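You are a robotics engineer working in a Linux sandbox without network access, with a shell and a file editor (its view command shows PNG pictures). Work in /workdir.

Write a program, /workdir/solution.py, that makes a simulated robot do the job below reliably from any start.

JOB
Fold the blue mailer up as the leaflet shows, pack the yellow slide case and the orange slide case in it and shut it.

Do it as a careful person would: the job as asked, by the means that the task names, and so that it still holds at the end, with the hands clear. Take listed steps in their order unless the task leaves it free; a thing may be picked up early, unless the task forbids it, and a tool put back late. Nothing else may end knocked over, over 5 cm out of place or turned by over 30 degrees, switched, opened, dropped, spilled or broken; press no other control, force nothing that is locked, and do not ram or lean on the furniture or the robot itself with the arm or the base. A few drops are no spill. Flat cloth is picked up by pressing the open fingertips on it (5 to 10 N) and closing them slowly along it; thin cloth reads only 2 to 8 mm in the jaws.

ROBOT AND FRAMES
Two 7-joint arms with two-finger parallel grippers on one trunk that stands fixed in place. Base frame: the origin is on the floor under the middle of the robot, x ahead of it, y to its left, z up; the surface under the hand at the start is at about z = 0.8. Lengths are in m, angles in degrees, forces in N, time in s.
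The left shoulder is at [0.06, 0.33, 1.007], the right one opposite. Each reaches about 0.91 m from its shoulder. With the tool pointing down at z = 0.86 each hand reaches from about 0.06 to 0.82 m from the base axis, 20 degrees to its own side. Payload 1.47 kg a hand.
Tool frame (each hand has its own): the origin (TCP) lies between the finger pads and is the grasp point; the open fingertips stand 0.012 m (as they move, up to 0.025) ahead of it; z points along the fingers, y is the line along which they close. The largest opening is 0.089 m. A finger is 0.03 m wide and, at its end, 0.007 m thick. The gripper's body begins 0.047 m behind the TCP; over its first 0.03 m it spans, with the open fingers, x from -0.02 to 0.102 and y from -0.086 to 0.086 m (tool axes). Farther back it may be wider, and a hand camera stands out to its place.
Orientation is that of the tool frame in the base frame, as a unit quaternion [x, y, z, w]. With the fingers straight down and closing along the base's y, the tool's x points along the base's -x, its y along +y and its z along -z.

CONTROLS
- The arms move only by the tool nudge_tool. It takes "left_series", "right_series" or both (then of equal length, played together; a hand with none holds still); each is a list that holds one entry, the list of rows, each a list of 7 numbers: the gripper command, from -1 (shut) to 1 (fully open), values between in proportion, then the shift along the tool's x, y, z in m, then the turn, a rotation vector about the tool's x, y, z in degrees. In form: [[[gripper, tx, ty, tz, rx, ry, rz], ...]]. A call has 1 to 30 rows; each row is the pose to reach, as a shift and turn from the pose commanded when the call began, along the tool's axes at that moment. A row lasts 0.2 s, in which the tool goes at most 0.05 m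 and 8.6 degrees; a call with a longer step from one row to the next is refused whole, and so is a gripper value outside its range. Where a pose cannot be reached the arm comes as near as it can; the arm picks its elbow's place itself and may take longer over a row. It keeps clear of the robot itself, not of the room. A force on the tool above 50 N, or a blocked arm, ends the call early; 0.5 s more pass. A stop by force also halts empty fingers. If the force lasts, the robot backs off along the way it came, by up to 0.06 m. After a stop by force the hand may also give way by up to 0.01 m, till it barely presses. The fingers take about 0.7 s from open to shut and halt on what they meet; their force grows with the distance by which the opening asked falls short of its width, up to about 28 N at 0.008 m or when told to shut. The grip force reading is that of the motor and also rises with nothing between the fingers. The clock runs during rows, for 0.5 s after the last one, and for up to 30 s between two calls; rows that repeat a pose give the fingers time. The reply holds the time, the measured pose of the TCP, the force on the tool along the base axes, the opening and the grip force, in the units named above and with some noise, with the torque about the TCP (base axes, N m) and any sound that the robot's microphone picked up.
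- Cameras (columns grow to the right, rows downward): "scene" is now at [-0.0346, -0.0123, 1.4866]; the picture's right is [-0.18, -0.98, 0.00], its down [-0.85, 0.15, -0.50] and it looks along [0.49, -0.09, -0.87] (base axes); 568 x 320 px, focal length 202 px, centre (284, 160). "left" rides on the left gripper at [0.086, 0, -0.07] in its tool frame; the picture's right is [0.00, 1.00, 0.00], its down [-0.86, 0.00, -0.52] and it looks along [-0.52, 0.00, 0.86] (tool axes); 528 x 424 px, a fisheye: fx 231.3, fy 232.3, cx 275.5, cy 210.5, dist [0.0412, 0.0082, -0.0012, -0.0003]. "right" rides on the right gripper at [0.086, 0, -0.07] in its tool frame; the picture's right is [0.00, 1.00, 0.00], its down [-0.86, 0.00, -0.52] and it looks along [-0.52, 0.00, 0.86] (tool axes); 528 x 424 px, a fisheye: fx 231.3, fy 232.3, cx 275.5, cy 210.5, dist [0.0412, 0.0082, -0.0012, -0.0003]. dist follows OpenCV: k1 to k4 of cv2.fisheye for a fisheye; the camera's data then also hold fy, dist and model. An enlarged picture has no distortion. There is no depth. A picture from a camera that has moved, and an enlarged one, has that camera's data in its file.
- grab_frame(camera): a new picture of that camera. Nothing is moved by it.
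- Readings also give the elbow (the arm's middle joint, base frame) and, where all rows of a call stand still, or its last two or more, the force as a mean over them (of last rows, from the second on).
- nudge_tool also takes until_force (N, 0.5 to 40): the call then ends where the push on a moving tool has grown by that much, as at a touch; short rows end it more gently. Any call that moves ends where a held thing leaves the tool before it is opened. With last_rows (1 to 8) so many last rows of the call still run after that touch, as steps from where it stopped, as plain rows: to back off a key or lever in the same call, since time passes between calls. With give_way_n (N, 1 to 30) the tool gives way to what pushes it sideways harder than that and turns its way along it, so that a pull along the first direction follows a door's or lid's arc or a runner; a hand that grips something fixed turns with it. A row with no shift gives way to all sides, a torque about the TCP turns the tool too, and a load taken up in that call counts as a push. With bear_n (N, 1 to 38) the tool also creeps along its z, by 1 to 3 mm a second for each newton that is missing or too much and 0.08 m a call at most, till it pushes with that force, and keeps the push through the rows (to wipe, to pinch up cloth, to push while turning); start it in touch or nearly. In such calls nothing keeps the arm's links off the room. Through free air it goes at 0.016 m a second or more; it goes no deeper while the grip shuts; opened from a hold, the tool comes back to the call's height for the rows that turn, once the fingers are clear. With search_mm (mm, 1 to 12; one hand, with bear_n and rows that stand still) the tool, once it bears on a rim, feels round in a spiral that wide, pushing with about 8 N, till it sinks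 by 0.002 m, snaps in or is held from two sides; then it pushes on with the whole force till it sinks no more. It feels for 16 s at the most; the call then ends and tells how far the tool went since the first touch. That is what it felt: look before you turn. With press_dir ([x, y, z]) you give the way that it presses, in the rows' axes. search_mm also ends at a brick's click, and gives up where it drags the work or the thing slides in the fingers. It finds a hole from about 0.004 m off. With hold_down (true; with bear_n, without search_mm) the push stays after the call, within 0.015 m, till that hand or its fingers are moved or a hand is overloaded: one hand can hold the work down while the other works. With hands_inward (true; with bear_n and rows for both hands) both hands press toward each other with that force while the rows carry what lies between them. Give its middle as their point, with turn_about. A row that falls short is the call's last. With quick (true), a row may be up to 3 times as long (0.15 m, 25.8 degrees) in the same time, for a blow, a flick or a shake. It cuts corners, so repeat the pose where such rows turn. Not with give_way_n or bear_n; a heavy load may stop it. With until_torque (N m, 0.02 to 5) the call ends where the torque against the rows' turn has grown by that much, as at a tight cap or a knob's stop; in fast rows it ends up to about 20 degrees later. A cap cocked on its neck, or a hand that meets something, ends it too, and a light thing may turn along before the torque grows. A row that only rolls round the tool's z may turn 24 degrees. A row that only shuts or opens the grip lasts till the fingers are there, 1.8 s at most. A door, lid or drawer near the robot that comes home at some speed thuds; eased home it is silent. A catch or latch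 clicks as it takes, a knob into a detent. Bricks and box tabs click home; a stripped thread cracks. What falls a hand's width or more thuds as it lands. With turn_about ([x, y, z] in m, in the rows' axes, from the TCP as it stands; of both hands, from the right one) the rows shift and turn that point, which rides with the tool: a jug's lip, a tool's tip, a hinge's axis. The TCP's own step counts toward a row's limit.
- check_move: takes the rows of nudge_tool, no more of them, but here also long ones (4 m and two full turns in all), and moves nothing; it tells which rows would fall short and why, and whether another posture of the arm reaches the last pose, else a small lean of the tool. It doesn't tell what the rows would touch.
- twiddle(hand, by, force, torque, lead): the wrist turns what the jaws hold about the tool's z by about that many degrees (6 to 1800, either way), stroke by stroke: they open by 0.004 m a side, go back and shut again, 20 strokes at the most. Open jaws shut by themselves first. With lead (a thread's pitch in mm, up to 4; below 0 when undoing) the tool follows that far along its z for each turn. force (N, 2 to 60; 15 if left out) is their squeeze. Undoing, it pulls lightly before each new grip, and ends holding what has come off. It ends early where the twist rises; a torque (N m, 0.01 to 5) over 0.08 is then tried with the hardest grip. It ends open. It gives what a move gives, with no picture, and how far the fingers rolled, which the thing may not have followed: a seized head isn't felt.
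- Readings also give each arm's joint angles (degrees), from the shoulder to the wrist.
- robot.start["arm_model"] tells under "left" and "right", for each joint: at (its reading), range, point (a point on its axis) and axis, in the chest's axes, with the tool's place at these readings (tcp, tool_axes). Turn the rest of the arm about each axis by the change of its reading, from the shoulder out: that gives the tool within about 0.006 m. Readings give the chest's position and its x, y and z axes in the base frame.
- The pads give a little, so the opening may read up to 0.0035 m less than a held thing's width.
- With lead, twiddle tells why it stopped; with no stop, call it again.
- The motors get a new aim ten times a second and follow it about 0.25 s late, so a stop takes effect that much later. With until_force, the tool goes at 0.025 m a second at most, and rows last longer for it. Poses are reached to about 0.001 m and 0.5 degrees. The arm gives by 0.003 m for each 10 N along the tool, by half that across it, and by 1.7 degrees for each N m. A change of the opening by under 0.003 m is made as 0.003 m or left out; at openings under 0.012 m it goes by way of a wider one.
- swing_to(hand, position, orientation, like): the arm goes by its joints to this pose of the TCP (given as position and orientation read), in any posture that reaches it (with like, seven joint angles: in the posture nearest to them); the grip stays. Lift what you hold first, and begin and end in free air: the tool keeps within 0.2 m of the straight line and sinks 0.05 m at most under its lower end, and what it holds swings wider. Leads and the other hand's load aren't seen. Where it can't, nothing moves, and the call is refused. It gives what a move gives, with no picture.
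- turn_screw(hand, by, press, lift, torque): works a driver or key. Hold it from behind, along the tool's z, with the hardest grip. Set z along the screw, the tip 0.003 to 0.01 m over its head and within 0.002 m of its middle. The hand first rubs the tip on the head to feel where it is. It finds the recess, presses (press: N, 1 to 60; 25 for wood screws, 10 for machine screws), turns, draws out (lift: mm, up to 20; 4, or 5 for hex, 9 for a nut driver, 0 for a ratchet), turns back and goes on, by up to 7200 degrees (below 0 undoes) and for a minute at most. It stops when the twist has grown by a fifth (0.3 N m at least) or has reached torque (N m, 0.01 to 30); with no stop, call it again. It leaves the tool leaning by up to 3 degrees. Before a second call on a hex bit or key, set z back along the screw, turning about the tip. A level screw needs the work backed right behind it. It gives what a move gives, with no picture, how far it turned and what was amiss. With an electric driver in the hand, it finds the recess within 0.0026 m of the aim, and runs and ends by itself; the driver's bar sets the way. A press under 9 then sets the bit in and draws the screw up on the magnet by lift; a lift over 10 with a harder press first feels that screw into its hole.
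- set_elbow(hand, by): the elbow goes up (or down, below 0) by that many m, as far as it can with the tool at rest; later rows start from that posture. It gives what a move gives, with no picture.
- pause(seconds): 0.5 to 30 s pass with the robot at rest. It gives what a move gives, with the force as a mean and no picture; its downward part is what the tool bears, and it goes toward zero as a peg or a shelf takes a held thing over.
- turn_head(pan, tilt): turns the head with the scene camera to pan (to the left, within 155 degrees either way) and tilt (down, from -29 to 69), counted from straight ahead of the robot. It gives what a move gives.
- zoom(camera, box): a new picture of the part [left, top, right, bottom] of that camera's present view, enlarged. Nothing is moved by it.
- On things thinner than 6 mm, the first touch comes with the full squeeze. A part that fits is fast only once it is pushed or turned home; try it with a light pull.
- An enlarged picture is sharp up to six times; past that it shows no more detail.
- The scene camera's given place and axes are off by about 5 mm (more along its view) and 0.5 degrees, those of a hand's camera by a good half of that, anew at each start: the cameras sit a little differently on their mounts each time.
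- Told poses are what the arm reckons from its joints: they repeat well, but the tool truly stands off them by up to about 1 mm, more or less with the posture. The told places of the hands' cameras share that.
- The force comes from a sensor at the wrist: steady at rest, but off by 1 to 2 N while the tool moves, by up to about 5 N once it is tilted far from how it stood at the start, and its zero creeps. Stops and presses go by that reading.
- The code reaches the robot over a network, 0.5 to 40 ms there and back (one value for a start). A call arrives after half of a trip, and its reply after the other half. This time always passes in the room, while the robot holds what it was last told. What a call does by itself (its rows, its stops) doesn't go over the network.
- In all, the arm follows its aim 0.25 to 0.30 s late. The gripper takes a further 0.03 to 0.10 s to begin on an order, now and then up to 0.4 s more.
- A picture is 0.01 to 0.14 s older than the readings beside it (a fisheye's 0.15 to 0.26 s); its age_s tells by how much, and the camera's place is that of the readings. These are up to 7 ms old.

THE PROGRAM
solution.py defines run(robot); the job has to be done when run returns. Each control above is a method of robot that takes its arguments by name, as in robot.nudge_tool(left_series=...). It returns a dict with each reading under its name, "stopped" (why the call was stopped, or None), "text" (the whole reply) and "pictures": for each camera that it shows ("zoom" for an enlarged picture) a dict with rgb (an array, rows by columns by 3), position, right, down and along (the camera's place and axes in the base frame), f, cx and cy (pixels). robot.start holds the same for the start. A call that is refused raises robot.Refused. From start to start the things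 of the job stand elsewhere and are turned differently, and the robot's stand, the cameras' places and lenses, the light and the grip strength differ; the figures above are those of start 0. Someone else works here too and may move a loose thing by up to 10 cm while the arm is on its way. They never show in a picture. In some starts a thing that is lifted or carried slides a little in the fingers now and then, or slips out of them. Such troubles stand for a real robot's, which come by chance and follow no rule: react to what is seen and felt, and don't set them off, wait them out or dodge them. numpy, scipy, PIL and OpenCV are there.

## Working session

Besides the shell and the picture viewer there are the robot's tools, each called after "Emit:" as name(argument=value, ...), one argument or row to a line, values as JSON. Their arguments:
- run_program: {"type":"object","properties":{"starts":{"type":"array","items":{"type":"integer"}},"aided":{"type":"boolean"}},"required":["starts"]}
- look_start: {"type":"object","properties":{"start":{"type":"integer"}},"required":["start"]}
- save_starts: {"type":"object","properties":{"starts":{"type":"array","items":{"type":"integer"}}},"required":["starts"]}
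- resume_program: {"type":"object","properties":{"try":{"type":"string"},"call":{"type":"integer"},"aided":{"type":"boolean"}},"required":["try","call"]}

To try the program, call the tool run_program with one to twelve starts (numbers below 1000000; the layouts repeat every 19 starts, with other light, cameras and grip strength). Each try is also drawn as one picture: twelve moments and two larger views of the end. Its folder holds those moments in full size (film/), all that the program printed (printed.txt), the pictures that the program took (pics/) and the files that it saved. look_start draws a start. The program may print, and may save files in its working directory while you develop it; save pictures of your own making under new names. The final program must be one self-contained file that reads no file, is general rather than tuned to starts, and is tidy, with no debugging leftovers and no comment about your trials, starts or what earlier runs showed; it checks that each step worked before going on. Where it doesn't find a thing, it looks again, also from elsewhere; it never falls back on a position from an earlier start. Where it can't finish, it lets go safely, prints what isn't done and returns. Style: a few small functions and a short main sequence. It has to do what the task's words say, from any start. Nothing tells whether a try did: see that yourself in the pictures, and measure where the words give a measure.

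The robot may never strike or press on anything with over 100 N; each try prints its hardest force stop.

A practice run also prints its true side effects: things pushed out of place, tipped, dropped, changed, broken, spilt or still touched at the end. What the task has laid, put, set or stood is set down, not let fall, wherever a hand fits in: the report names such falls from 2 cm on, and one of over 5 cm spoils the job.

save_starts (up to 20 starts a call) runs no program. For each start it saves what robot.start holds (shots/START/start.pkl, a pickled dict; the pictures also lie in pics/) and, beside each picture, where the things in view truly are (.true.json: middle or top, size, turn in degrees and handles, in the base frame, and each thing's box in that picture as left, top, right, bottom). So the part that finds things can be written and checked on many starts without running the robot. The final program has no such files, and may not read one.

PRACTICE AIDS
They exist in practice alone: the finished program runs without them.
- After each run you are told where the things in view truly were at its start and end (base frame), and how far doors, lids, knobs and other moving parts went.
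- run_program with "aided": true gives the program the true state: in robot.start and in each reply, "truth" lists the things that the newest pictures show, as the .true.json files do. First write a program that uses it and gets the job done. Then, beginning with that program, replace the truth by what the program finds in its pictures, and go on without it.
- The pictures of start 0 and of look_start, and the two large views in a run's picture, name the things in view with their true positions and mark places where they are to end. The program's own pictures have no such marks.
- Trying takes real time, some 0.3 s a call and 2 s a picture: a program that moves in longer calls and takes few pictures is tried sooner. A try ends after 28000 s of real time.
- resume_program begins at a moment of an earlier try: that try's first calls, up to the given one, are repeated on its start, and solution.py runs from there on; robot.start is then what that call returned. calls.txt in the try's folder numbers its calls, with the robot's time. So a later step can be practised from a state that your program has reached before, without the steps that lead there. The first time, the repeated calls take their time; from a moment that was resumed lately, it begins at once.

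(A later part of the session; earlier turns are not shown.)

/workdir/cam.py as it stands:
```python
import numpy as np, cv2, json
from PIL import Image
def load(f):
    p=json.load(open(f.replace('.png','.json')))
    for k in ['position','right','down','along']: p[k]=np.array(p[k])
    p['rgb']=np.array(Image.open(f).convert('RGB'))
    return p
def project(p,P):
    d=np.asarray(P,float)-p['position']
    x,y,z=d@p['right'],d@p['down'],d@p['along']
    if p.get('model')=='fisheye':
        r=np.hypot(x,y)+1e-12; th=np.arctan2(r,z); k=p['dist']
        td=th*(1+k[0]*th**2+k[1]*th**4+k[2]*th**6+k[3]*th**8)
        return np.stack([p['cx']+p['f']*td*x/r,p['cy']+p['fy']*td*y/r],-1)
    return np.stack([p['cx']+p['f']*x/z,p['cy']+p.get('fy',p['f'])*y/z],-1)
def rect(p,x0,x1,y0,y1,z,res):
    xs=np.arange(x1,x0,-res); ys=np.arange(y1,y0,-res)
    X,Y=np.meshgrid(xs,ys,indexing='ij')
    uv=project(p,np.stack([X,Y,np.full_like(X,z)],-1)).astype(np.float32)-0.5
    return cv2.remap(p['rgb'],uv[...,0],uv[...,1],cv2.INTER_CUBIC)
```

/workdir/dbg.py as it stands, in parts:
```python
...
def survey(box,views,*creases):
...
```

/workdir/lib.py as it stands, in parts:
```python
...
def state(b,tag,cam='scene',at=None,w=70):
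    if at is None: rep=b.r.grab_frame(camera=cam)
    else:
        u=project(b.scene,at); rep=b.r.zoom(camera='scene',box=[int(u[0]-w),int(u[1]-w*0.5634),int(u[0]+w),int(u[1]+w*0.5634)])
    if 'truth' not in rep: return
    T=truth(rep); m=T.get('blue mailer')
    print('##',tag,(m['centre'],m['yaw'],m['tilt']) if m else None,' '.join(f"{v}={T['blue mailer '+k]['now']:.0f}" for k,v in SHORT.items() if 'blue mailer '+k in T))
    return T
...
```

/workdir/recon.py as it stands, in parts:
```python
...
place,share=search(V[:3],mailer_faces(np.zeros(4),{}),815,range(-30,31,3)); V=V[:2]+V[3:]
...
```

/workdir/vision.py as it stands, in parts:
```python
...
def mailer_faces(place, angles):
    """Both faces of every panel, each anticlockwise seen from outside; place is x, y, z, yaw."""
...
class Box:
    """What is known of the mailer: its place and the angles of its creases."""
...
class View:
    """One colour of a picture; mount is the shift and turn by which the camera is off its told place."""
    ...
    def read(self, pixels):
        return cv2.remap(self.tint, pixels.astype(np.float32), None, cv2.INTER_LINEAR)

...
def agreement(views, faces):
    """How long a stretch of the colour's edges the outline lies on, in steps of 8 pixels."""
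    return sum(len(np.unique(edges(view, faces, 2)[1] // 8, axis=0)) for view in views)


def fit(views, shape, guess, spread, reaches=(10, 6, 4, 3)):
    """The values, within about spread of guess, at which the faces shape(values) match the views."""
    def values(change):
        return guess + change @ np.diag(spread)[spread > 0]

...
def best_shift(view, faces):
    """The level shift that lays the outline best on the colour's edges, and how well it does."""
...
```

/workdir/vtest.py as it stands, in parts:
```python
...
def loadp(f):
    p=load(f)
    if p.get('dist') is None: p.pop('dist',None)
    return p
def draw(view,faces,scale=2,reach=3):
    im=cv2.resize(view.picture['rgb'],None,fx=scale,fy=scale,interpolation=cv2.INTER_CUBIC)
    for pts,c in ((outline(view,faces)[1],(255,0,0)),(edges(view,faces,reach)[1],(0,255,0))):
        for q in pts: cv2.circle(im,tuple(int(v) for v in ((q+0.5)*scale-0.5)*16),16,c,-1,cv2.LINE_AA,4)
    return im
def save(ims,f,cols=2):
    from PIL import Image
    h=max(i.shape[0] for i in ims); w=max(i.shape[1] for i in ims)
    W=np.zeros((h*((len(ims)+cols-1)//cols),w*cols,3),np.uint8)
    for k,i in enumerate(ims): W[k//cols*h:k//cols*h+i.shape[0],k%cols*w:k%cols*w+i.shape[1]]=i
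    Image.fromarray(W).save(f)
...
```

View /workdir/runs/072_start266/film.png

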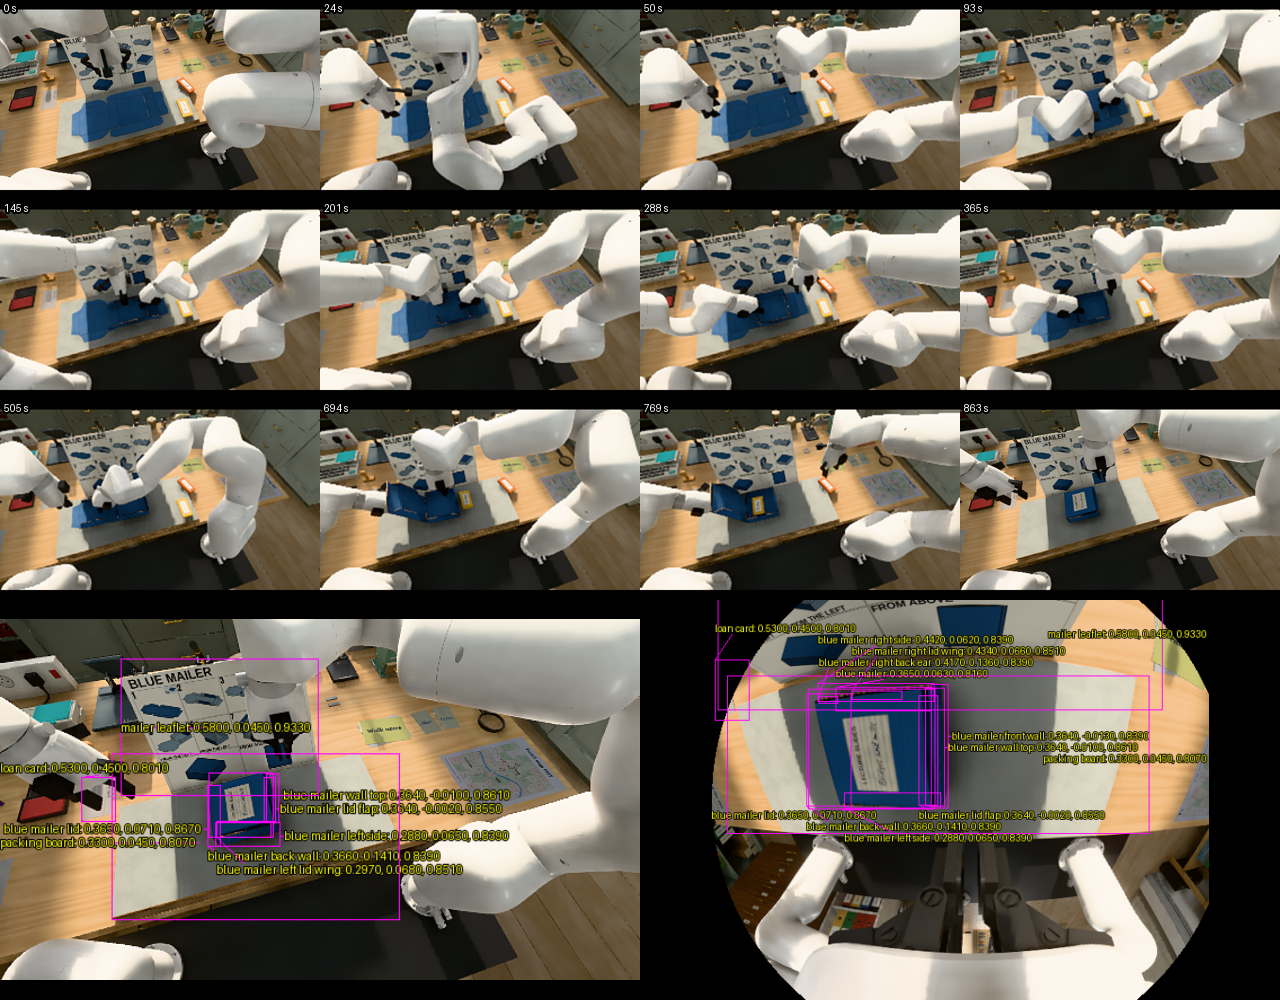

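```bash
cd /workdir; ls runs/072_start266/pics/*.png | tail -40; tail -190 runs/072_start266/calls.txt | cut -c1-160; cat mont.py
```

```text
runs/072_start266/pics/320_left.png
runs/072_start266/pics/330_left.png
runs/072_start266/pics/341_right.png
runs/072_start266/pics/344_right.png
runs/072_start266/pics/347_right.png
runs/072_start266/pics/350_right.png
runs/072_start266/pics/353_right.png
runs/072_start266/pics/356_right.png
runs/072_start266/pics/363_right.png
runs/072_start266/pics/368_right.png
runs/072_start266/pics/371_right.png
runs/072_start266/pics/374_right.png
runs/072_start266/pics/377_right.png
runs/072_start266/pics/386_right.png
runs/072_start266/pics/389_right.png
runs/072_start266/pics/392_right.png
runs/072_start266/pics/395_right.png
runs/072_start266/pics/405_right.png
runs/072_start266/pics/408_right.png
runs/072_start266/pics/411_right.png
runs/072_start266/pics/414_right.png
runs/072_start266/pics/420_right.png
runs/072_start266/pics/423_right.png
runs/072_start266/pics/426_right.png
runs/072_start266/pics/430_right.png
runs/072_start266/pics/436_right.png
runs/072_start266/pics/438_right.png
runs/072_start266/pics/446_right.png
runs/072_start266/pics/449_right.png
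runs/072_start266/pics/452_right.png
runs/072_start266/pics/455_right.png
runs/072_start266/pics/459_right.png
runs/072_start266/pics/465_right.png
runs/072_start266/pics/467_right.png
runs/072_start266/pics/474_right.png
runs/072_start266/pics/477_right.png
runs/072_start266/pics/480_right.png
runs/072_start266/pics/498_right.png
runs/072_start266/pics/501_right.png
runs/072_start266/pics/505_right.png
268 530.9 s pause
269 532.7 s nudge_tool
270 536.4 s nudge_tool
271 537.5 s nudge_tool
272 537.6 s grab_frame
273 539.0 s nudge_tool
274 540.1 s nudge_tool
275 540.1 s grab_frame
276 550.0 s nudge_tool
277 552.5 s nudge_tool
278 553.6 s nudge_tool
279 553.7 s grab_frame
280 560.5 s nudge_tool
281 562.2 s nudge_tool
282 563.2 s nudge_tool
283 564.1 s nudge_tool
284 564.9 s nudge_tool
285 565.6 s nudge_tool
286 566.4 s nudge_tool
287 567.1 s nudge_tool
288 567.1 s grab_frame
289 576.9 s nudge_tool
290 578.7 s nudge_tool
291 581.6 s nudge_tool
292 586.8 s nudge_tool
293 591.3 s pause
294 593.8 s nudge_tool
295 595.2 s nudge_tool
296 596.9 s nudge_tool
297 598.1 s nudge_tool
298 598.1 s grab_frame
299 599.5 s nudge_tool
300 600.6 s nudge_tool
301 600.6 s grab_frame
302 608.7 s nudge_tool
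303 609.8 s nudge_tool
304 609.9 s grab_frame
305 611.2 s nudge_tool
306 612.4 s nudge_tool
307 612.4 s grab_frame
308 619.6 s nudge_tool
309 620.7 s nudge_tool
310 620.7 s grab_frame
311 622.5 s nudge_tool
312 623.8 s nudge_tool
313 623.8 s grab_frame
314 625.8 s nudge_tool
315 628.7 s nudge_tool
316 629.8 s nudge_tool
317 631.6 s nudge_tool
318 633.5 s nudge_tool
319 633.5 s grab_frame
320 635.8 s nudge_tool
321 636.2 s nudge_tool
322 638.0 s nudge_tool
323 639.1 s nudge_tool
324 639.2 s grab_frame
325 640.5 s nudge_tool
326 641.7 s nudge_tool
327 641.7 s grab_frame
328 649.0 s nudge_tool
329 650.2 s nudge_tool
330 650.2 s grab_frame
331 652.1 s nudge_tool
332 653.5 s nudge_tool
333 653.5 s grab_frame
334 655.5 s nudge_tool
335 658.2 s nudge_tool
336 659.2 s nudge_tool
337 660.9 s nudge_tool
338 662.5 s nudge_tool
339 664.6 s nudge_tool
340 665.8 s nudge_tool
341 665.8 s grab_frame
342 667.2 s nudge_tool
343 668.3 s nudge_tool
344 668.4 s grab_frame
345 675.6 s nudge_tool
346 676.8 s nudge_tool
347 676.8 s grab_frame
348 678.7 s nudge_tool
349 680.1 s nudge_tool
350 680.1 s grab_frame
351 682.1 s nudge_tool
352 684.6 s nudge_tool
353 685.6 s nudge_tool
354 687.6 s nudge_tool
355 688.6 s nudge_tool
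356 691.0 s nudge_tool
357 692.9 s nudge_tool
358 694.1 s nudge_tool
359 694.1 s grab_frame
360 695.5 s nudge_tool
361 696.6 s nudge_tool
362 696.6 s grab_frame
363 703.8 s nudge_tool
364 705.0 s nudge_tool
365 705.0 s grab_frame
366 706.9 s nudge_tool
367 708.3 s nudge_tool
368 708.3 s grab_frame
369 710.5 s nudge_tool
370 711.5 s nudge_tool
371 712.8 s nudge_tool
372 714.8 s nudge_tool
373 715.9 s nudge_tool
374 716.0 s grab_frame
375 718.1 s nudge_tool
376 719.2 s nudge_tool
377 719.3 s grab_frame
378 726.7 s nudge_tool
379 727.9 s nudge_tool
380 727.9 s grab_frame
381 730.6 s nudge_tool
382 732.0 s nudge_tool
383 732.0 s grab_frame
384 734.0 s nudge_tool
385 736.2 s nudge_tool
386 737.0 s nudge_tool
387 738.5 s nudge_tool
388 740.5 s nudge_tool
389 740.5 s grab_frame
390 742.1 s nudge_tool
391 742.2 s grab_frame
392 744.1 s nudge_tool
393 746.6 s nudge_tool
394 747.7 s nudge_tool
395 749.3 s nudge_tool
396 750.4 s nudge_tool
397 752.0 s nudge_tool
398 753.1 s nudge_tool
399 753.1 s grab_frame
400 754.8 s nudge_tool
401 756.0 s nudge_tool
402 756.0 s grab_frame
403 757.4 s nudge_tool
404 758.5 s nudge_tool
405 758.5 s grab_frame
406 766.3 s nudge_tool
407 767.4 s nudge_tool
408 767.5 s grab_frame
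409 769.2 s nudge_tool
410 770.5 s nudge_tool
411 770.6 s grab_frame
412 773.0 s nudge_tool
413 776.0 s nudge_tool
414 777.1 s nudge_tool
415 778.9 s nudge_tool
416 780.8 s nudge_tool
417 780.9 s grab_frame
418 783.5 s nudge_tool
419 783.6 s grab_frame
420 785.4 s nudge_tool
421 787.2 s nudge_tool
422 788.8 s nudge_tool
423 790.1 s nudge_tool
424 791.8 s nudge_tool
425 792.9 s nudge_tool
426 792.9 s grab_frame
427 794.6 s nudge_tool
428 795.7 s nudge_tool
429 795.8 s grab_frame
430 797.1 s nudge_tool
431 798.3 s nudge_tool
432 798.3 s grab_frame
433 808.3 s nudge_tool
434 809.8 s nudge_tool
435 811.4 s nudge_tool
436 818.1 s nudge_tool
437 820.2 s nudge_tool
438 824.6 s nudge_tool
439 826.6 s nudge_tool
440 827.4 s nudge_tool
441 828.9 s nudge_tool
442 830.5 s nudge_tool
443 831.9 s nudge_tool
444 840.5 s pause
445 841.4 s nudge_tool
446 845.0 s nudge_tool
447 848.3 s nudge_tool
448 849.5 s nudge_tool
449 849.5 s grab_frame
450 850.7 s nudge_tool
451 851.8 s nudge_tool
452 851.8 s grab_frame
453 853.2 s nudge_tool
454 854.4 s nudge_tool
455 854.4 s grab_frame
456 861.1 s nudge_tool
457 863.1 s nudge_tool
import sys
from PIL import Image
def mont(files,out,cols=2,scale=1.0):
    ims=[Image.open(f).convert('RGB') for f in files]
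    ims=[m.resize((int(m.width*scale),int(m.height*scale)),Image.LANCZOS) for m in ims]
    w=max(m.width for m in ims);h=max(m.height for m in ims)
    rows=(len(ims)+cols-1)//cols
    W=Image.new('RGB',(w*cols,h*rows))
    for i,m in enumerate(ims): W.paste(m,((i%cols)*w,(i//cols)*h))
    W.save(out)
if __name__=='__main__':
    mont(sys.argv[4:],sys.argv[1],int(sys.argv[2]),float(sys.argv[3]))
```

```bash
cd /workdir; P=runs/072_start266/pics; python mont.py m1.png 5 0.5 $(for n in 363 368 371 374 377 386 389 392 395 405 408 411 414 420 423 426 430 436 438 446; do echo $P/${n}_right.png; done); python mont.py m2.png 4 0.6 $(for n in 449 452 455 459 465 467 474 477 480 498 501 505; do echo $P/${n}_right.png; done); ls $P | tail -12; cat t14.py
```

```text
474_right.json
474_right.png
477_right.json
477_right.png
480_right.json
480_right.png
498_right.json
498_right.png
501_right.json
501_right.png
505_right.json
505_right.png
exec(open('vtest.py').read())
d=sys.argv[1]; lo,hi=int(sys.argv[2]),int(sys.argv[3])
for f in sorted(glob.glob(d+'/pics/*.png')):
    n=int(f.split('/')[-1][:3])
    if not lo<=n<=hi or 'scene' in f: continue
    p=loadp(f); ty=np.array(p['right']); tz=0.86*np.array(p['along'])-0.52*np.array(p['down']); tz/=np.linalg.norm(tz); tx=np.cross(ty,tz)
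    tcp=1000*np.array(p['position'])-86*tx+70*tz
    print(f.split('/')[-1],tcp.round(1),'yaw',np.degrees(np.arctan2(-tx[1],-tx[0])).round(1),'tz',tz.round(2))
```

View /workdir/m1.png

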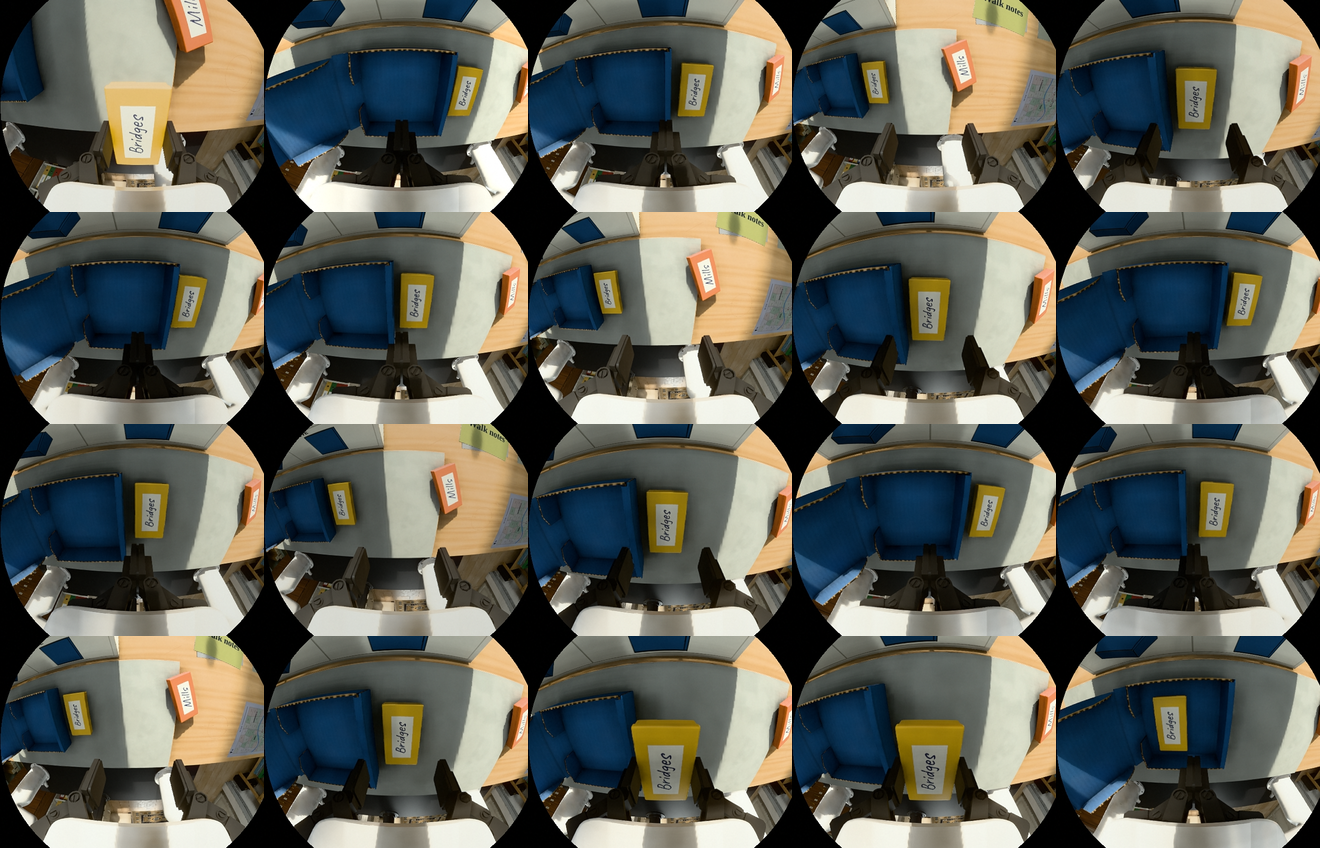

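View /workdir/m2.png

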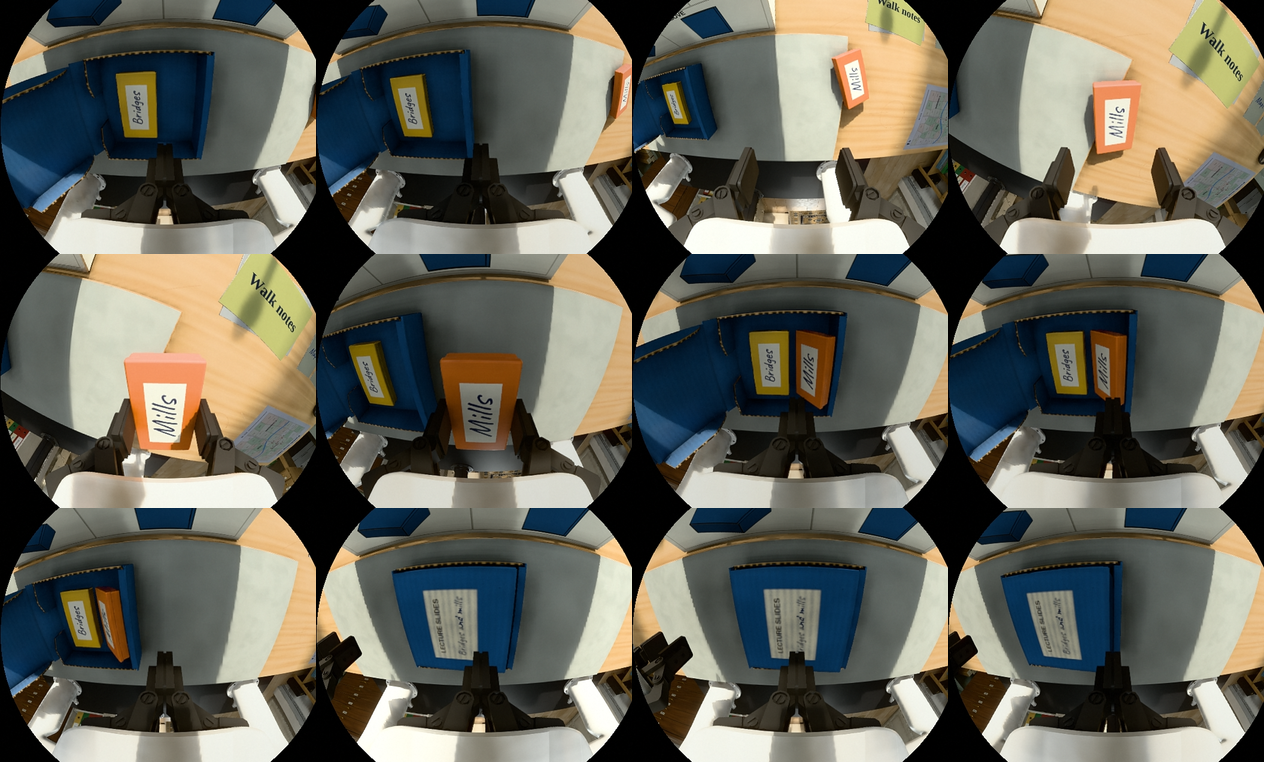

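```bash
cd /workdir; P=runs/072_start266/pics; python - <<'E'
from PIL import Image
P='runs/072_start266/pics/'
ims=[Image.open(P+f'{n}_right.png').crop(b).resize((660,600),Image.LANCZOS) for n,b in ((467,(120,130,400,384)),(474,(150,70,390,288)),(477,(120,70,360,288)),(480,(40,70,280,288)))]
W=Image.new('RGB',(1320,1200))
for i,m in enumerate(ims): W.paste(m,((i%2)*660,(i//2)*600))
W.resize((990,900),Image.LANCZOS).save('m1.png')
E
python t14.py runs/072_start266 340 505; cat vtest.py; cat dbg.py; cat mk.py; cat recon.py
```

```text
341_right.png [362.8  25.4 949.3] yaw 178.6 tz [ 0.  0. -1.]
344_right.png [361.2 -44.4 949.3] yaw 178.6 tz [ 0.  0. -1.]
347_right.png [362.1  13.1 949.1] yaw 178.6 tz [ 0.  0. -1.]
350_right.png [361.1 -56.8 949. ] yaw 178.6 tz [ 0.  0. -1.]
353_right.png [ 357.7 -237.7 1002.3] yaw 179.0 tz [ 0.  0. -1.]
356_right.png [ 256.6 -240.5  913.1] yaw 179.7 tz [ 0.  0. -1.]
363_right.png [ 261.3 -240.4  911.2] yaw -179.8 tz [ 0.    0.01 -1.  ]
368_right.png [362.2  12.3 949.4] yaw 179.1 tz [-0.  0. -1.]
371_right.png [360.9 -58.1 949.1] yaw 179.1 tz [-0.  0. -1.]
374_right.png [ 360.  -238.5 1002. ] yaw 179.7 tz [ 0.  0. -1.]
377_right.png [ 360.4 -107.8  913.5] yaw 179.7 tz [ 0.  0. -1.]
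386_right.png [360.1  11.7 947.6] yaw 179.7 tz [-0. -0. -1.]
389_right.png [359.7 -58.  948.1] yaw 179.7 tz [-0. -0. -1.]
392_right.png [ 353.7 -218.  1001.4] yaw 178.9 tz [-0. -0. -1.]
395_right.png [359.6 -84.2 912.2] yaw 179.8 tz [-0.   -0.01 -1.  ]
405_right.png [359.1  31.2 948.4] yaw 179.0 tz [ 0. -0. -1.]
408_right.png [357.9 -38.6 948.2] yaw 179.0 tz [ 0.  0. -1.]
411_right.png [ 355.2 -203.1 1001.1] yaw 179.3 tz [ 0.  0. -1.]
414_right.png [363.7 -60.1 912.4] yaw -179.9 tz [-0. -0. -1.]
420_right.png [357.5  46.5 948.5] yaw 179.6 tz [-0. -0. -1.]
423_right.png [357.  -22.7 949.3] yaw 179.6 tz [-0. -0. -1.]
426_right.png [ 350.2 -201.2 1003. ] yaw 178.6 tz [-0.   -0.01 -1.  ]
430_right.png [364.5 -60.4 913.6] yaw 179.9 tz [-0.   -0.01 -1.  ]
436_right.png [365.5 -61.1 910.6] yaw 178.7 tz [-0.  0. -1.]
438_right.png [352.9 -76.7 911. ] yaw 178.2 tz [-0.  0. -1.]
446_right.png [357.2  46.2 949. ] yaw 178.1 tz [-0.  0. -1.]
449_right.png [357.2  46.2 949.1] yaw 178.1 tz [-0.  0. -1.]
452_right.png [355.2 -23.3 949.5] yaw 178.2 tz [-0.  0. -1.]
455_right.png [ 358.9 -203.8 1002.2] yaw 179.1 tz [ 0.    0.01 -1.  ]
459_right.png [ 396.5 -304.1  913.4] yaw -156.2 tz [-0.  0. -1.]
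465_right.png [ 395.4 -307.2  910.1] yaw -157.3 tz [ 0.  0. -1.]
467_right.png [360.4 -78.2 910.5] yaw 179.1 tz [ 0.    0.01 -1.  ]
474_right.png [363.6  46.4 949.4] yaw 179.1 tz [ 0.  0. -1.]
477_right.png [362.9  17.1 949.7] yaw 179.1 tz [-0.  0. -1.]
480_right.png [361.9 -53.4 949.4] yaw 179.1 tz [ 0.  0. -1.]
498_right.png [360.7  35.5 948.8] yaw 179.0 tz [-0. -0. -1.]
501_right.png [361.3  65.5 949.3] yaw 179.0 tz [-0. -0. -1.]
505_right.png [360.1  -5.2 949.4] yaw 179.1 tz [-0.  0. -1.]
import sys,json,pickle,cv2
exec(open('core.py').read()); exec(open('vision.py').read())
from cam import load
def loadp(f):
    p=load(f)
    if p.get('dist') is None: p.pop('dist',None)
    return p
def draw(view,faces,scale=2,reach=3):
    im=cv2.resize(view.picture['rgb'],None,fx=scale,fy=scale,interpolation=cv2.INTER_CUBIC)
    for pts,c in ((outline(view,faces)[1],(255,0,0)),(edges(view,faces,reach)[1],(0,255,0))):
        for q in pts: cv2.circle(im,tuple(int(v) for v in ((q+0.5)*scale-0.5)*16),16,c,-1,cv2.LINE_AA,4)
    return im
def save(ims,f,cols=2):
    from PIL import Image
    h=max(i.shape[0] for i in ims); w=max(i.shape[1] for i in ims)
    W=np.zeros((h*((len(ims)+cols-1)//cols),w*cols,3),np.uint8)
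    for k,i in enumerate(ims): W[k//cols*h:k//cols*h+i.shape[0],k%cols*w:k%cols*w+i.shape[1]]=i
    Image.fromarray(W).save(f)
import glob,functools
@functools.cache
def runcast(d,cam='right'):
    l=[l for l in open(d+'/log.txt') if l.startswith('mount')][0]
    box=Box(); box.place=np.array(l.split('[')[-1].strip(' ]\n').split(),float)
    f=sorted(glob.glob(d+f'/pics/0*_{cam}.png'))[4]
    return View(loadp(f),'blue',np.zeros(6),1).cast(box.at(grid(np.s_[-132:133:264, -200:300:5, 0:1])))
# ======== debug layer
import pickle, time, functools
NAMES={'right side':'far side','left side':'near side','right back ear':'far back ear','left back ear':'near back ear','right front ear':'far front ear','left front ear':'near front ear','front wall':'front wall','wall top':'wall top','inner wall':'inner wall','back wall':'back wall','lid':'lid','right lid wing':'far wing','left lid wing':'near wing','lid flap':'tuck'}
SH=lambda n:''.join(w[0] for w in n.split()).upper() if ' ' in n else n[:3].upper()
SH=lambda n,f=SH:'FRW' if n=='front wall' else f(n)
G={'T':{},'last':{},'n':0,'pics':[]}
_log=open('log.txt','w')
def log(*a): print(*a,file=_log,flush=True)
np.set_printoptions(suppress=True)
def both(*a): print(*a); log(*a)
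def truth(rep):
    t=rep.get('truth') or []; t=t['things'] if isinstance(t,dict) else t
    return {a['name']:a for a in t}
def true_state():
    T=G['T']; m=T.get('blue mailer')
    return (np.r_[1000*np.array(m['centre'][:2]),815,m['yaw']] if m else None),{v:T['blue mailer '+k]['now'] for k,v in NAMES.items() if 'blue mailer '+k in T}
def look(arms, colour, cameras=OTHER):
    V=[]
    if arms.reply['t']-G.get('tt',-9)>4: G['T']={}
    G['tt']=arms.reply['t']
    for c in cameras:
        r=arms.robot.grab_frame(camera=c); G['T'].update(truth(r)); V.append(View(r['pictures'][c], colour, arms.mount[c], arms.cast[c]))
    G['views']=V
    return V
def peek(arms,tag=''):
    if not AIDED(arms): return
    look(arms,'blue'); p,a=true_state()
    ch=' '.join(f'{SH(k)}={v:.0f}' for k,v in a.items() if abs(v-G['last'].get(k,0))>0.9); G['last'].update({k:v for k,v in a.items() if abs(v-G['last'].get(k,0))>0.9})
    log('      peek',tag,None if p is None else p[[0,1,3]].round(),ch)
AIDED=lambda arms:'truth' in arms.robot.start
_survey=survey
def survey(box,views,*creases):
    before=(box.place.copy(),dict(box.angles)); t=time.process_time(); now=G['arms'].reply['t']
    ok=_survey(box,views,*creases)
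    p,a=true_state(); G['n']+=1
    pickle.dump(dict(views=[(v.picture,v.mount.copy()) for v in views],before=before,creases=creases,place=p,angles=a,t=now),open(f"sv{G['n']:02d}.pkl",'wb')) if SAVE else None
    n=[agreement([v],mailer_faces(box.place,box.angles)) for v in views]
    s=' '.join(f"{SH(k)}={v:.0f}"+(f"/{a[k]:.0f}" if k in a else '') for k,v in box.angles.items() if k in creases or (k in a and abs(a[k]-v)>(14 if k.endswith(' ear') else 6)))
    log(f"   sv{G['n']} t={now:.0f}",n,(box.place if p is None else box.place-p)[[0,1,3]].round(1),s,'' if ok else 'NOT SEEN',f'{time.process_time()-t:.1f}s')
    if (abs(box.place-before[0])>10).any(): log('   MOVED',(box.place-before[0]).round())
    if p is not None and (abs(box.place-p)[[0,1,3]]>(6,4,2)).any(): log('   BAD PLACE')
    G['last'].update(a)
    if ORACLE and p is not None: box.angles.update(a)
    return ok
_fit_case=fit_case
def fit_case(views,guess):
    c=_fit_case(views,guess); G['n']+=1
    T={k:v for k,v in G['T'].items() if 'slide case' in k}
    pickle.dump(dict(views=[(v.picture,v.mount.copy()) for v in views],guess=guess,truth=T),open(f"cs{G['n']:02d}.pkl",'wb')) if SAVE else None
    s=''
    if c is not None:
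        s=f'{c.round(1)} {[agreement([v],case_faces(c)) for v in views]}'
        if T:
            t=min(T.values(),key=lambda t:np.linalg.norm(1000*np.array(t['centre'])-c[:3])); s+=f" err {(c[:3]-1000*np.array(t['centre'])).round(1)} {wrap(c[3]-t['yaw'],180):.1f} tilt {t['tilt']}"
    log(f"   cs{G['n']}",s or 'None')
    return c
_move=Arms.move
def _logged(self,ways,*a,**k):
    import sys
    ok=_move(self,ways,*a,**k); f=sys._getframe(1)
    while f.f_code.co_name in('shift',): f=f.f_back
    name=f.f_code.co_name
    with open('state.txt','a') as o: o.write(repr((self.reply['t'],dict(aim={h:v.tolist() for h,v in self.aim.items()},zero={h:v.tolist() for h,v in self.zero.items()},mount={h:v.tolist() for h,v in self.mount.items()},cast={h:v.tolist() for h,v in self.cast.items()},place=G['box'].place.tolist(),angles={k:float(v) for k,v in G['box'].angles.items()})))+'\n')
    err={h:self.position(h)-self.aim[h][:3] for h in ways}
    if name!='travel' or max(np.linalg.norm(e) for e in err.values())>2.5:
        log(f"    {self.reply['t']:.1f} {name}",*[f"{h[0]} e=%.1f,%.1f,%.1f F=%.1f,%.1f,%.1f g={self.gap(h):.1f}/{self.reply[h+'_grip_force']:.0f}"%(*err[h],*self.force(h)) for h in ways],'' if ok else 'STOP '+self.reply['stopped']+str([self.reply[h+'_force'] for h in OTHER]),*([self.reply[h+'_joint angles'] for h in ways] if max(np.linalg.norm(e) for e in err.values())>25 else []))
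    if name in PEEK: peek(self)
    if name in('pick','place','carry') and 'case' in PEEK and AIDED(self):
        V=look(self,'blue',['right']); G['n']+=1; hand=self.measured('right'); R=attitude(hand[3],hand[4:7]); tips=hand[:3]+tip_length(54)*R.apply(Z)
        T={k:v for k,v in G['T'].items() if 'slide case' in k}
        if T:
            k,t=min(T.items(),key=lambda t:np.linalg.norm(1000*np.array(t[1]['centre'])-tips))
            log('      case',G['n'],k[0],R.inv().apply(1000*np.array(t['centre'])-tips).round(),round(wrap(t['yaw']-hand[3],180)),t['tilt'])
            pickle.dump(dict(views=[(v.picture,v.mount.copy()) for v in V],hand=hand,truth=T),open(f"ih{G['n']:02d}.pkl",'wb'))
    return ok
Arms.move=_logged
class Spy:
    def __init__(s,r): s.r=r
    def __getattr__(s,n):
        f=getattr(s.r,n)
        if n in('start','Refused'): return f
        def g(**k):
            rep=f(**k)
            if n=='swing_to': log('    SWING',k['hand'],np.round(k['like']),rep[k['hand']+'_joint angles'],rep['t'])
            for line in rep['text'].split('\n'):
                if line.split(':')[0] not in rep and not line.startswith(('truth','picture','left joints allow','right joints allow')) and n not in('grab_frame','zoom') or 'heard' in line: log('    TEXT',n,line[:260])
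            return rep
        return g
def run(robot):
    robot=Spy(robot)
    arms,box=Arms(robot),Box(); G['box']=box; G['arms']=arms
    if STATE:
        for k in {'aim','zero','mount','cast'}&set(STATE): setattr(arms,k,{h:np.array(v) for h,v in STATE[k].items()})
        box.place,box.angles=np.array(STATE['place']),STATE['angles']
    for title,step in (CUSTOM or STEPS[FIRST:LAST]):
        log('==',title,arms.reply['t'],*[np.round(arms.reply[h+'_joint angles']).astype(int) for h in OTHER])
        try: step(arms,box)
        except (Unfinished,robot.Refused) as reason:
            both('FAILED',title,arms.reply['t'],reason); break
        if step is find_blank: log('mount',arms.mount['left'].round(2),arms.mount['right'].round(2),'cast',arms.cast['left'].round(2),arms.cast['right'].round(2),box.place.round(1))
    else: both('all done',arms.reply['t'])
    if LAST>=10 and not CUSTOM: withdraw(arms,box)
"""mk.py final | mk.py [first=N] [last=N] [at=TRY/CALL] [peek=a,b] [save=1] [custom=file]"""
import sys,glob
parts=[open(f).read().strip()+'\n' for f in ('core.py','vision.py','steps.py','main.py')]
src='\n\n'.join(parts)
if sys.argv[1:]!=['final']:
    o=dict(a.split('=') for a in sys.argv[1:]); state=None
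    if 'at' in o:
        n,call=o['at'].split('/'); d=glob.glob(f'runs/{n}*')[0]
        t=[float(l.split()[1]) for l in open(d+'/calls.txt') if l.split()[0]==call][0]
        a=[x for x in map(eval,open(d+'/state.txt')) if x[0]<=t+0.06][-1]; print(d,t,a[0]); state=a[1]
    src+=f"\n\nORACLE={o.get('oracle',0)}\nSTATE={state!r}\nFIRST,LAST,SAVE,PEEK,CUSTOM={o.get('first',0)},{o.get('last',10)},{o.get('save',1)},{o.get('peek','').split(',')!r},None\n"+open('dbg.py').read()
    if 'custom' in o: src+=open(o['custom']).read()
open('solution.py','w').write(src)
"""recon.py RUNDIR PIC [angles dict] -> writes RUNDIR/state.txt (for mk.py at=) with mounts, casts and the box surveyed in PIC"""
exec(open('vtest.py').read())
d=sys.argv[1]; fs=sorted(glob.glob(d+'/pics/*.png'))
fs=[f for f in fs if not f.split('/')[-1].startswith('000')]
mount={c:np.zeros(6) for c in ('left','right','scene')}
cam=lambda f:f.split('_')[-1][:-4]
V=[View(loadp(f),'blue',mount[cam(f)],np.ones(3)) for f in fs[:9]]
print([f[-14:] for f in fs[:9]])
place,share=search(V[:3],mailer_faces(np.zeros(4),{}),815,range(-30,31,3)); V=V[:2]+V[3:]
def shape(v):
    mount['left'][:],mount['right'][:]=v[4:10],v[10:]; return mailer_faces(v[:4],{})
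spread=np.r_[10,10,10,3,np.tile(np.repeat((3,0.3),3),2)]
v=fit(V,shape,np.r_[place,np.zeros(12)],spread,(20,12,6,3)); v[2]=814.5; spread[2]=0; v[4:]=0
v=fit(V,shape,v,spread,(14,8,4,3)); shape(v); box=Box(); box.place=v[:4]
board=box.at(grid(np.s_[-132:133:264, -200:300:5, 0:1])); cast={'scene':np.ones(3),**{h:w.cast(board) for h,w in zip(OTHER,V[-2:])}}
print(v.round(2),cast)
src=open('steps.py').read(); exec(src[src.index('LOCKED ='):src.index('SPRUNG')])
box.angles.update(eval(sys.argv[3]))
for n in sys.argv[2].split(','):
    f=glob.glob(f'{d}/pics/{n}_*.png')[0]; c=cam(f)
    print(n,survey(box,[View(loadp(f),'blue',mount[c],cast[c])]),box.place.round(1))
open(d+'/state.txt','w').write(repr((0,dict(mount={h:m.tolist() for h,m in mount.items()},cast={h:m.tolist() for h,m in cast.items()},place=box.place.tolist(),angles={k:float(a) for k,a in box.angles.items()})))+'\n')
open(d+'/log.txt','w').write(f'mount {v[:4].round(1)}\n')
```

View /workdir/m1.png

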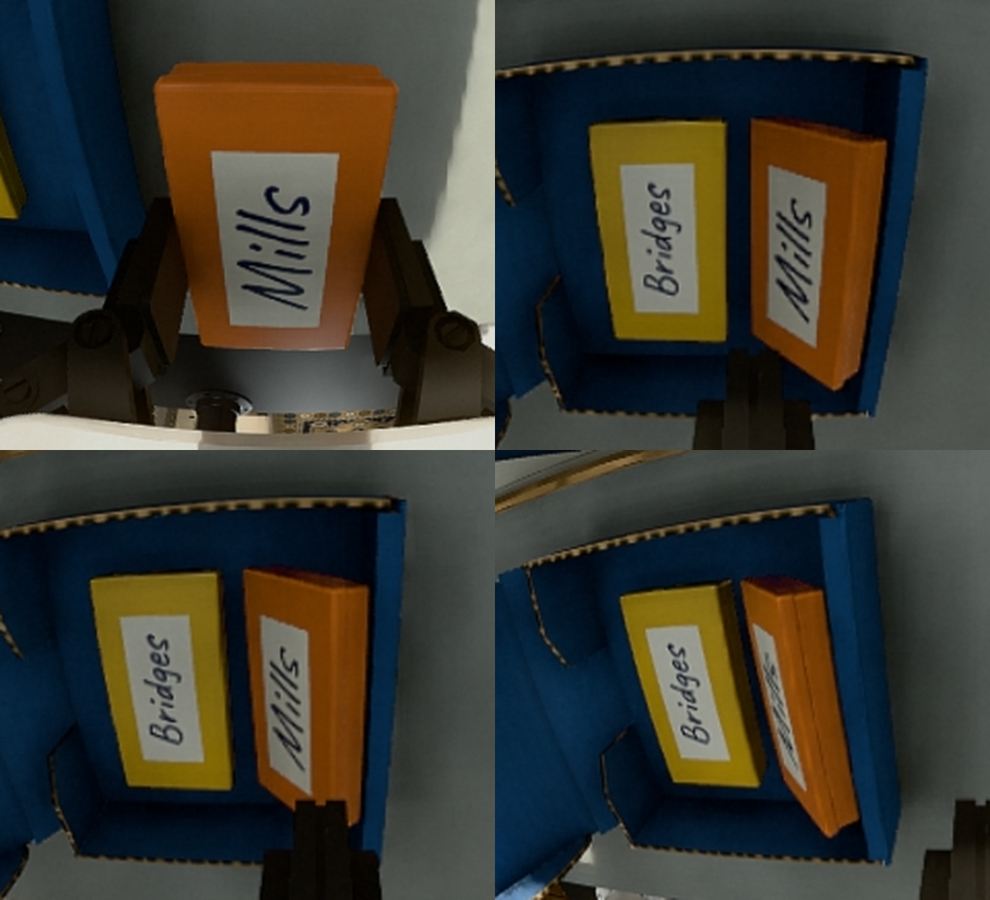

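```bash
cd /workdir
python recon.py runs/072_start266 341,344,347 "{**LOCKED,'near back ear':85,'far back ear':85,'back wall':45,'lid':5,'near wing':100,'far wing':100,'tuck':45}"
cat > t30.py <<'E'
exec(open('vtest.py').read())
d='runs/072_start266'
S=eval(open(d+'/state.txt').read())[1]
mount=np.array(S['mount']['right']); cast=np.array(S['cast']['right'])
V=lambda *ns,c='blue':[View(loadp(f'{d}/pics/{n}_right.png'),c,mount,cast) for n in ns]
box=Box(); box.place=np.array(S['place']); box.angles=S['angles']
survey(box,V(341,344),'back wall'); print(box.place.round(1),{k:round(v) for k,v in box.angles.items()})
for ns in ((347,350),(368,371),(386,389),(405,408),(420,423),(449,452),(477,480)):
    views=V(*ns)
    def shape(values): return mailer_faces(values[:4], dict(zip(box.angles, values[4:])))
    def score(values): return agreement(views, shape(values)) / len(views)
    def refined(values, slide, reaches):
        play = [0.7 * (angle > 20) for name, angle in box.angles.items()]
        return fit(views, shape, values, np.r_[slide, slide, 0, slide / 4, play], reaches)
    angles = list(box.angles.values())
    (_, shift), yaw = max((best_shift(views[0], mailer_faces(box.place + (0, 0, 0, yaw), box.angles)), yaw) for yaw in range(-20, 21, 4))
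    kept, moved = (refined(np.r_[box.place + by, angles], 5, (10, 6, 4)) for by in (0, np.r_[shift, yaw]))
    print(ns,shift,yaw,kept[:4].round(1),score(kept),moved[:4].round(1),score(moved))
    print('   ',[(dy,score(refined(np.r_[box.place+(0,dy,0,0),angles],5,(6,4)))) for dy in (-20,-10,0,10,20,30,40)])
    survey(box,views); print('  ->',box.place.round(1),round(box.angles['back wall']),round(box.angles['lid']))
    if ns[0] in(420,449): save([draw(v,mailer_faces(box.place,box.angles),scale=1.3) for v in views],f'm{ns[0]}.png')
E
python t30.py
for r in runs/06[478]* runs/072*; do echo $r $(wc -l < $r/calls.txt) $(tail -1 $r/calls.txt | cut -d' ' -f2) $(grep -c pause $r/calls.txt) $(ls $r/pics/*right.png 2>/dev/null| wc -l); done
```

```text
['s/001_left.png', '/002_right.png', '/003_scene.png', 's/006_left.png', '/007_right.png', 's/011_left.png', '/012_right.png', 's/016_left.png', '/017_right.png']
[ 3.3044e+02  1.8160e+01  8.1450e+02  2.0000e-02 -1.5900e+00  4.8000e-01
 -2.3400e+00  1.8000e-01  2.0000e-01  1.4000e-01  2.4000e-01 -4.5000e-01
  5.0000e-01 -3.0000e-01  1.8000e-01  3.0000e-01] {'scene': array([1., 1., 1.]), 'left': array([0.97994269, 1.04011461, 0.97994269]), 'right': array([0.97445255, 1.04014599, 0.98540146])}
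341 True [360.8  12.2 814.5  -1.2]
344 True [359.9  12.6 814.5  -1.2]
347 True [356.7  13.1 814.5  -1.9]
[356.6  14.1 814.5  -2. ] {'front wall': 80, 'wall top': 82, 'inner wall': 97, 'back wall': 40, 'lid': 5, 'tuck': 46, 'near side': 95, 'near back ear': 83, 'near front ear': 89, 'near wing': 102, 'far side': 87, 'far back ear': 84, 'far front ear': 89, 'far wing': 97}
(347, 350) [0, 0, 0] 0 [356.9  13.5 814.5  -1.8] 137.0 [356.9  13.5 814.5  -1.8] 137.0
    [(-20, 66.0), (-10, 135.0), (0, 130.0), (10, 103.0), (20, 83.0), (30, 75.0), (40, 74.0)]
  -> [356.3  13.8 814.5  -1.8] 40 5
(368, 371) [0, 0, 0] 0 [356.8  12.9 814.5  -1.1] 138.0 [356.8  12.9 814.5  -1.1] 138.0
    [(-20, 62.0), (-10, 132.5), (0, 130.5), (10, 102.5), (20, 83.5), (30, 72.0), (40, 65.0)]
  -> [355.9  13.3 814.5  -1.3] 41 5
(386, 389) [0, 20, 0] 0 [352.5  11.  814.5  -2.3] 73.5 [353.1  34.1 814.5  -1.3] 111.5
    [(-20, 58.0), (-10, 73.0), (0, 73.5), (10, 82.5), (20, 107.5), (30, 85.5), (40, 68.0)]
  -> [352.6  34.2 814.5  -1.3] 43 5
(405, 408) [0, 30, 0] 0 [352.4  45.6 814.5  -0.9] 60.5 [351.5  59.1 814.5  -1.1] 75.0
    [(-20, 41.5), (-10, 49.0), (0, 54.5), (10, 53.5), (20, 64.5), (30, 71.0), (40, 78.0)]
  -> [351.2  58.1 814.5  -0.9] 41 5
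(420, 423) [5, 5, 0] 0 [ 3.537e+02  6.340e+01  8.145e+02 -6.000e-01] 79.0 [ 3.542e+02  6.360e+01  8.145e+02 -6.000e-01] 79.5
    [(-20, 60.0), (-10, 60.5), (0, 80.0), (10, 88.0), (20, 92.0), (30, 51.5), (40, 58.0)]
  -> [ 3.541e+02  6.330e+01  8.145e+02 -5.000e-01] 41 5
(449, 452) [5, 0, 0] 0 [ 3.607e+02  6.460e+01  8.145e+02 -5.000e-01] 106.0 [ 3.611e+02  6.450e+01  8.145e+02 -6.000e-01] 107.5
    [(-20, 60.0), (-10, 56.5), (0, 102.5), (10, 102.0), (20, 37.0), (30, 45.5), (40, 45.0)]
  -> [ 3.610e+02  6.500e+01  8.145e+02 -6.000e-01] 43 5
(477, 480) [0, 0, 0] 0 [ 3.597e+02  6.560e+01  8.145e+02 -5.000e-01] 108.0 [ 3.597e+02  6.560e+01  8.145e+02 -5.000e-01] 108.0
    [(-20, 76.0), (-10, 84.0), (0, 108.0), (10, 112.5), (20, 79.5), (30, 54.5), (40, 63.5)]
  -> [ 3.594e+02  6.590e+01  8.145e+02 -5.000e-01] 43 5
runs/064_start76 375 761.7 12 43
runs/064_start77 389 782.9 13 38
runs/064_start78 350 741.1 12 38
runs/064_start81 359 755.3 12 38
runs/064_start83 382 792.2 12 40
runs/064_start85 347 726.0 12 38
runs/064_start87 365 762.0 12 38
runs/064_start89 361 746.3 12 40
runs/064_start90 402 800.9 13 44
runs/064_start91 361 751.3 12 38
runs/064_start93 363 749.9 12 38
runs/064_start94 348 727.5 12 38
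runs/067_start209 363 754.5 12 38
runs/067_start210 106 212.9 3 9
runs/067_start211 362 728.3 12 42
runs/067_start213 357 730.1 12 42
runs/067_start215 345 706.3 12 38
runs/067_start216 365 746.5 12 38
runs/067_start218 407 808.1 12 51
runs/067_start220 360 725.3 12 38
runs/067_start222 364 742.7 12 42
runs/067_start223 364 727.6 12 38
runs/067_start226 363 732.1 12 38
runs/067_start227 354 725.1 12 38
runs/068_start210 369 756.4 12 38
runs/068_start229 378 772.0 12 42
runs/068_start231 364 744.7 13 38
runs/068_start233 365 738.0 12 38
runs/068_start236 410 844.5 13 51
runs/068_start238 344 714.8 12 38
runs/068_start240 358 747.0 12 38
runs/068_start243 386 807.6 13 41
runs/068_start244 366 762.2 12 42
runs/068_start247 372 747.9 12 38
runs/068_start249 385 787.9 12 46
runs/068_start256 371 808.5 13 43
runs/072_start261 373 766.4 12 38
runs/072_start262 423 805.8 12 51
runs/072_start264 365 737.3 12 38
runs/072_start265 360 723.5 12 38
runs/072_start266 457 863.1 12 59
runs/072_start267 366 730.1 12 38
runs/072_start268 363 740.6 12 38
runs/072_start270 345 699.8 12 38
runs/072_start272 368 746.8 12 42
runs/072_start274 367 733.5 12 42
runs/072_start275 347 718.1 12 38
runs/072_start279 366 747.7 12 42
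```

```bash
cd /workdir; python mont.py m1.png 1 1 m420.png m449.png
```

```text
(no output)
```

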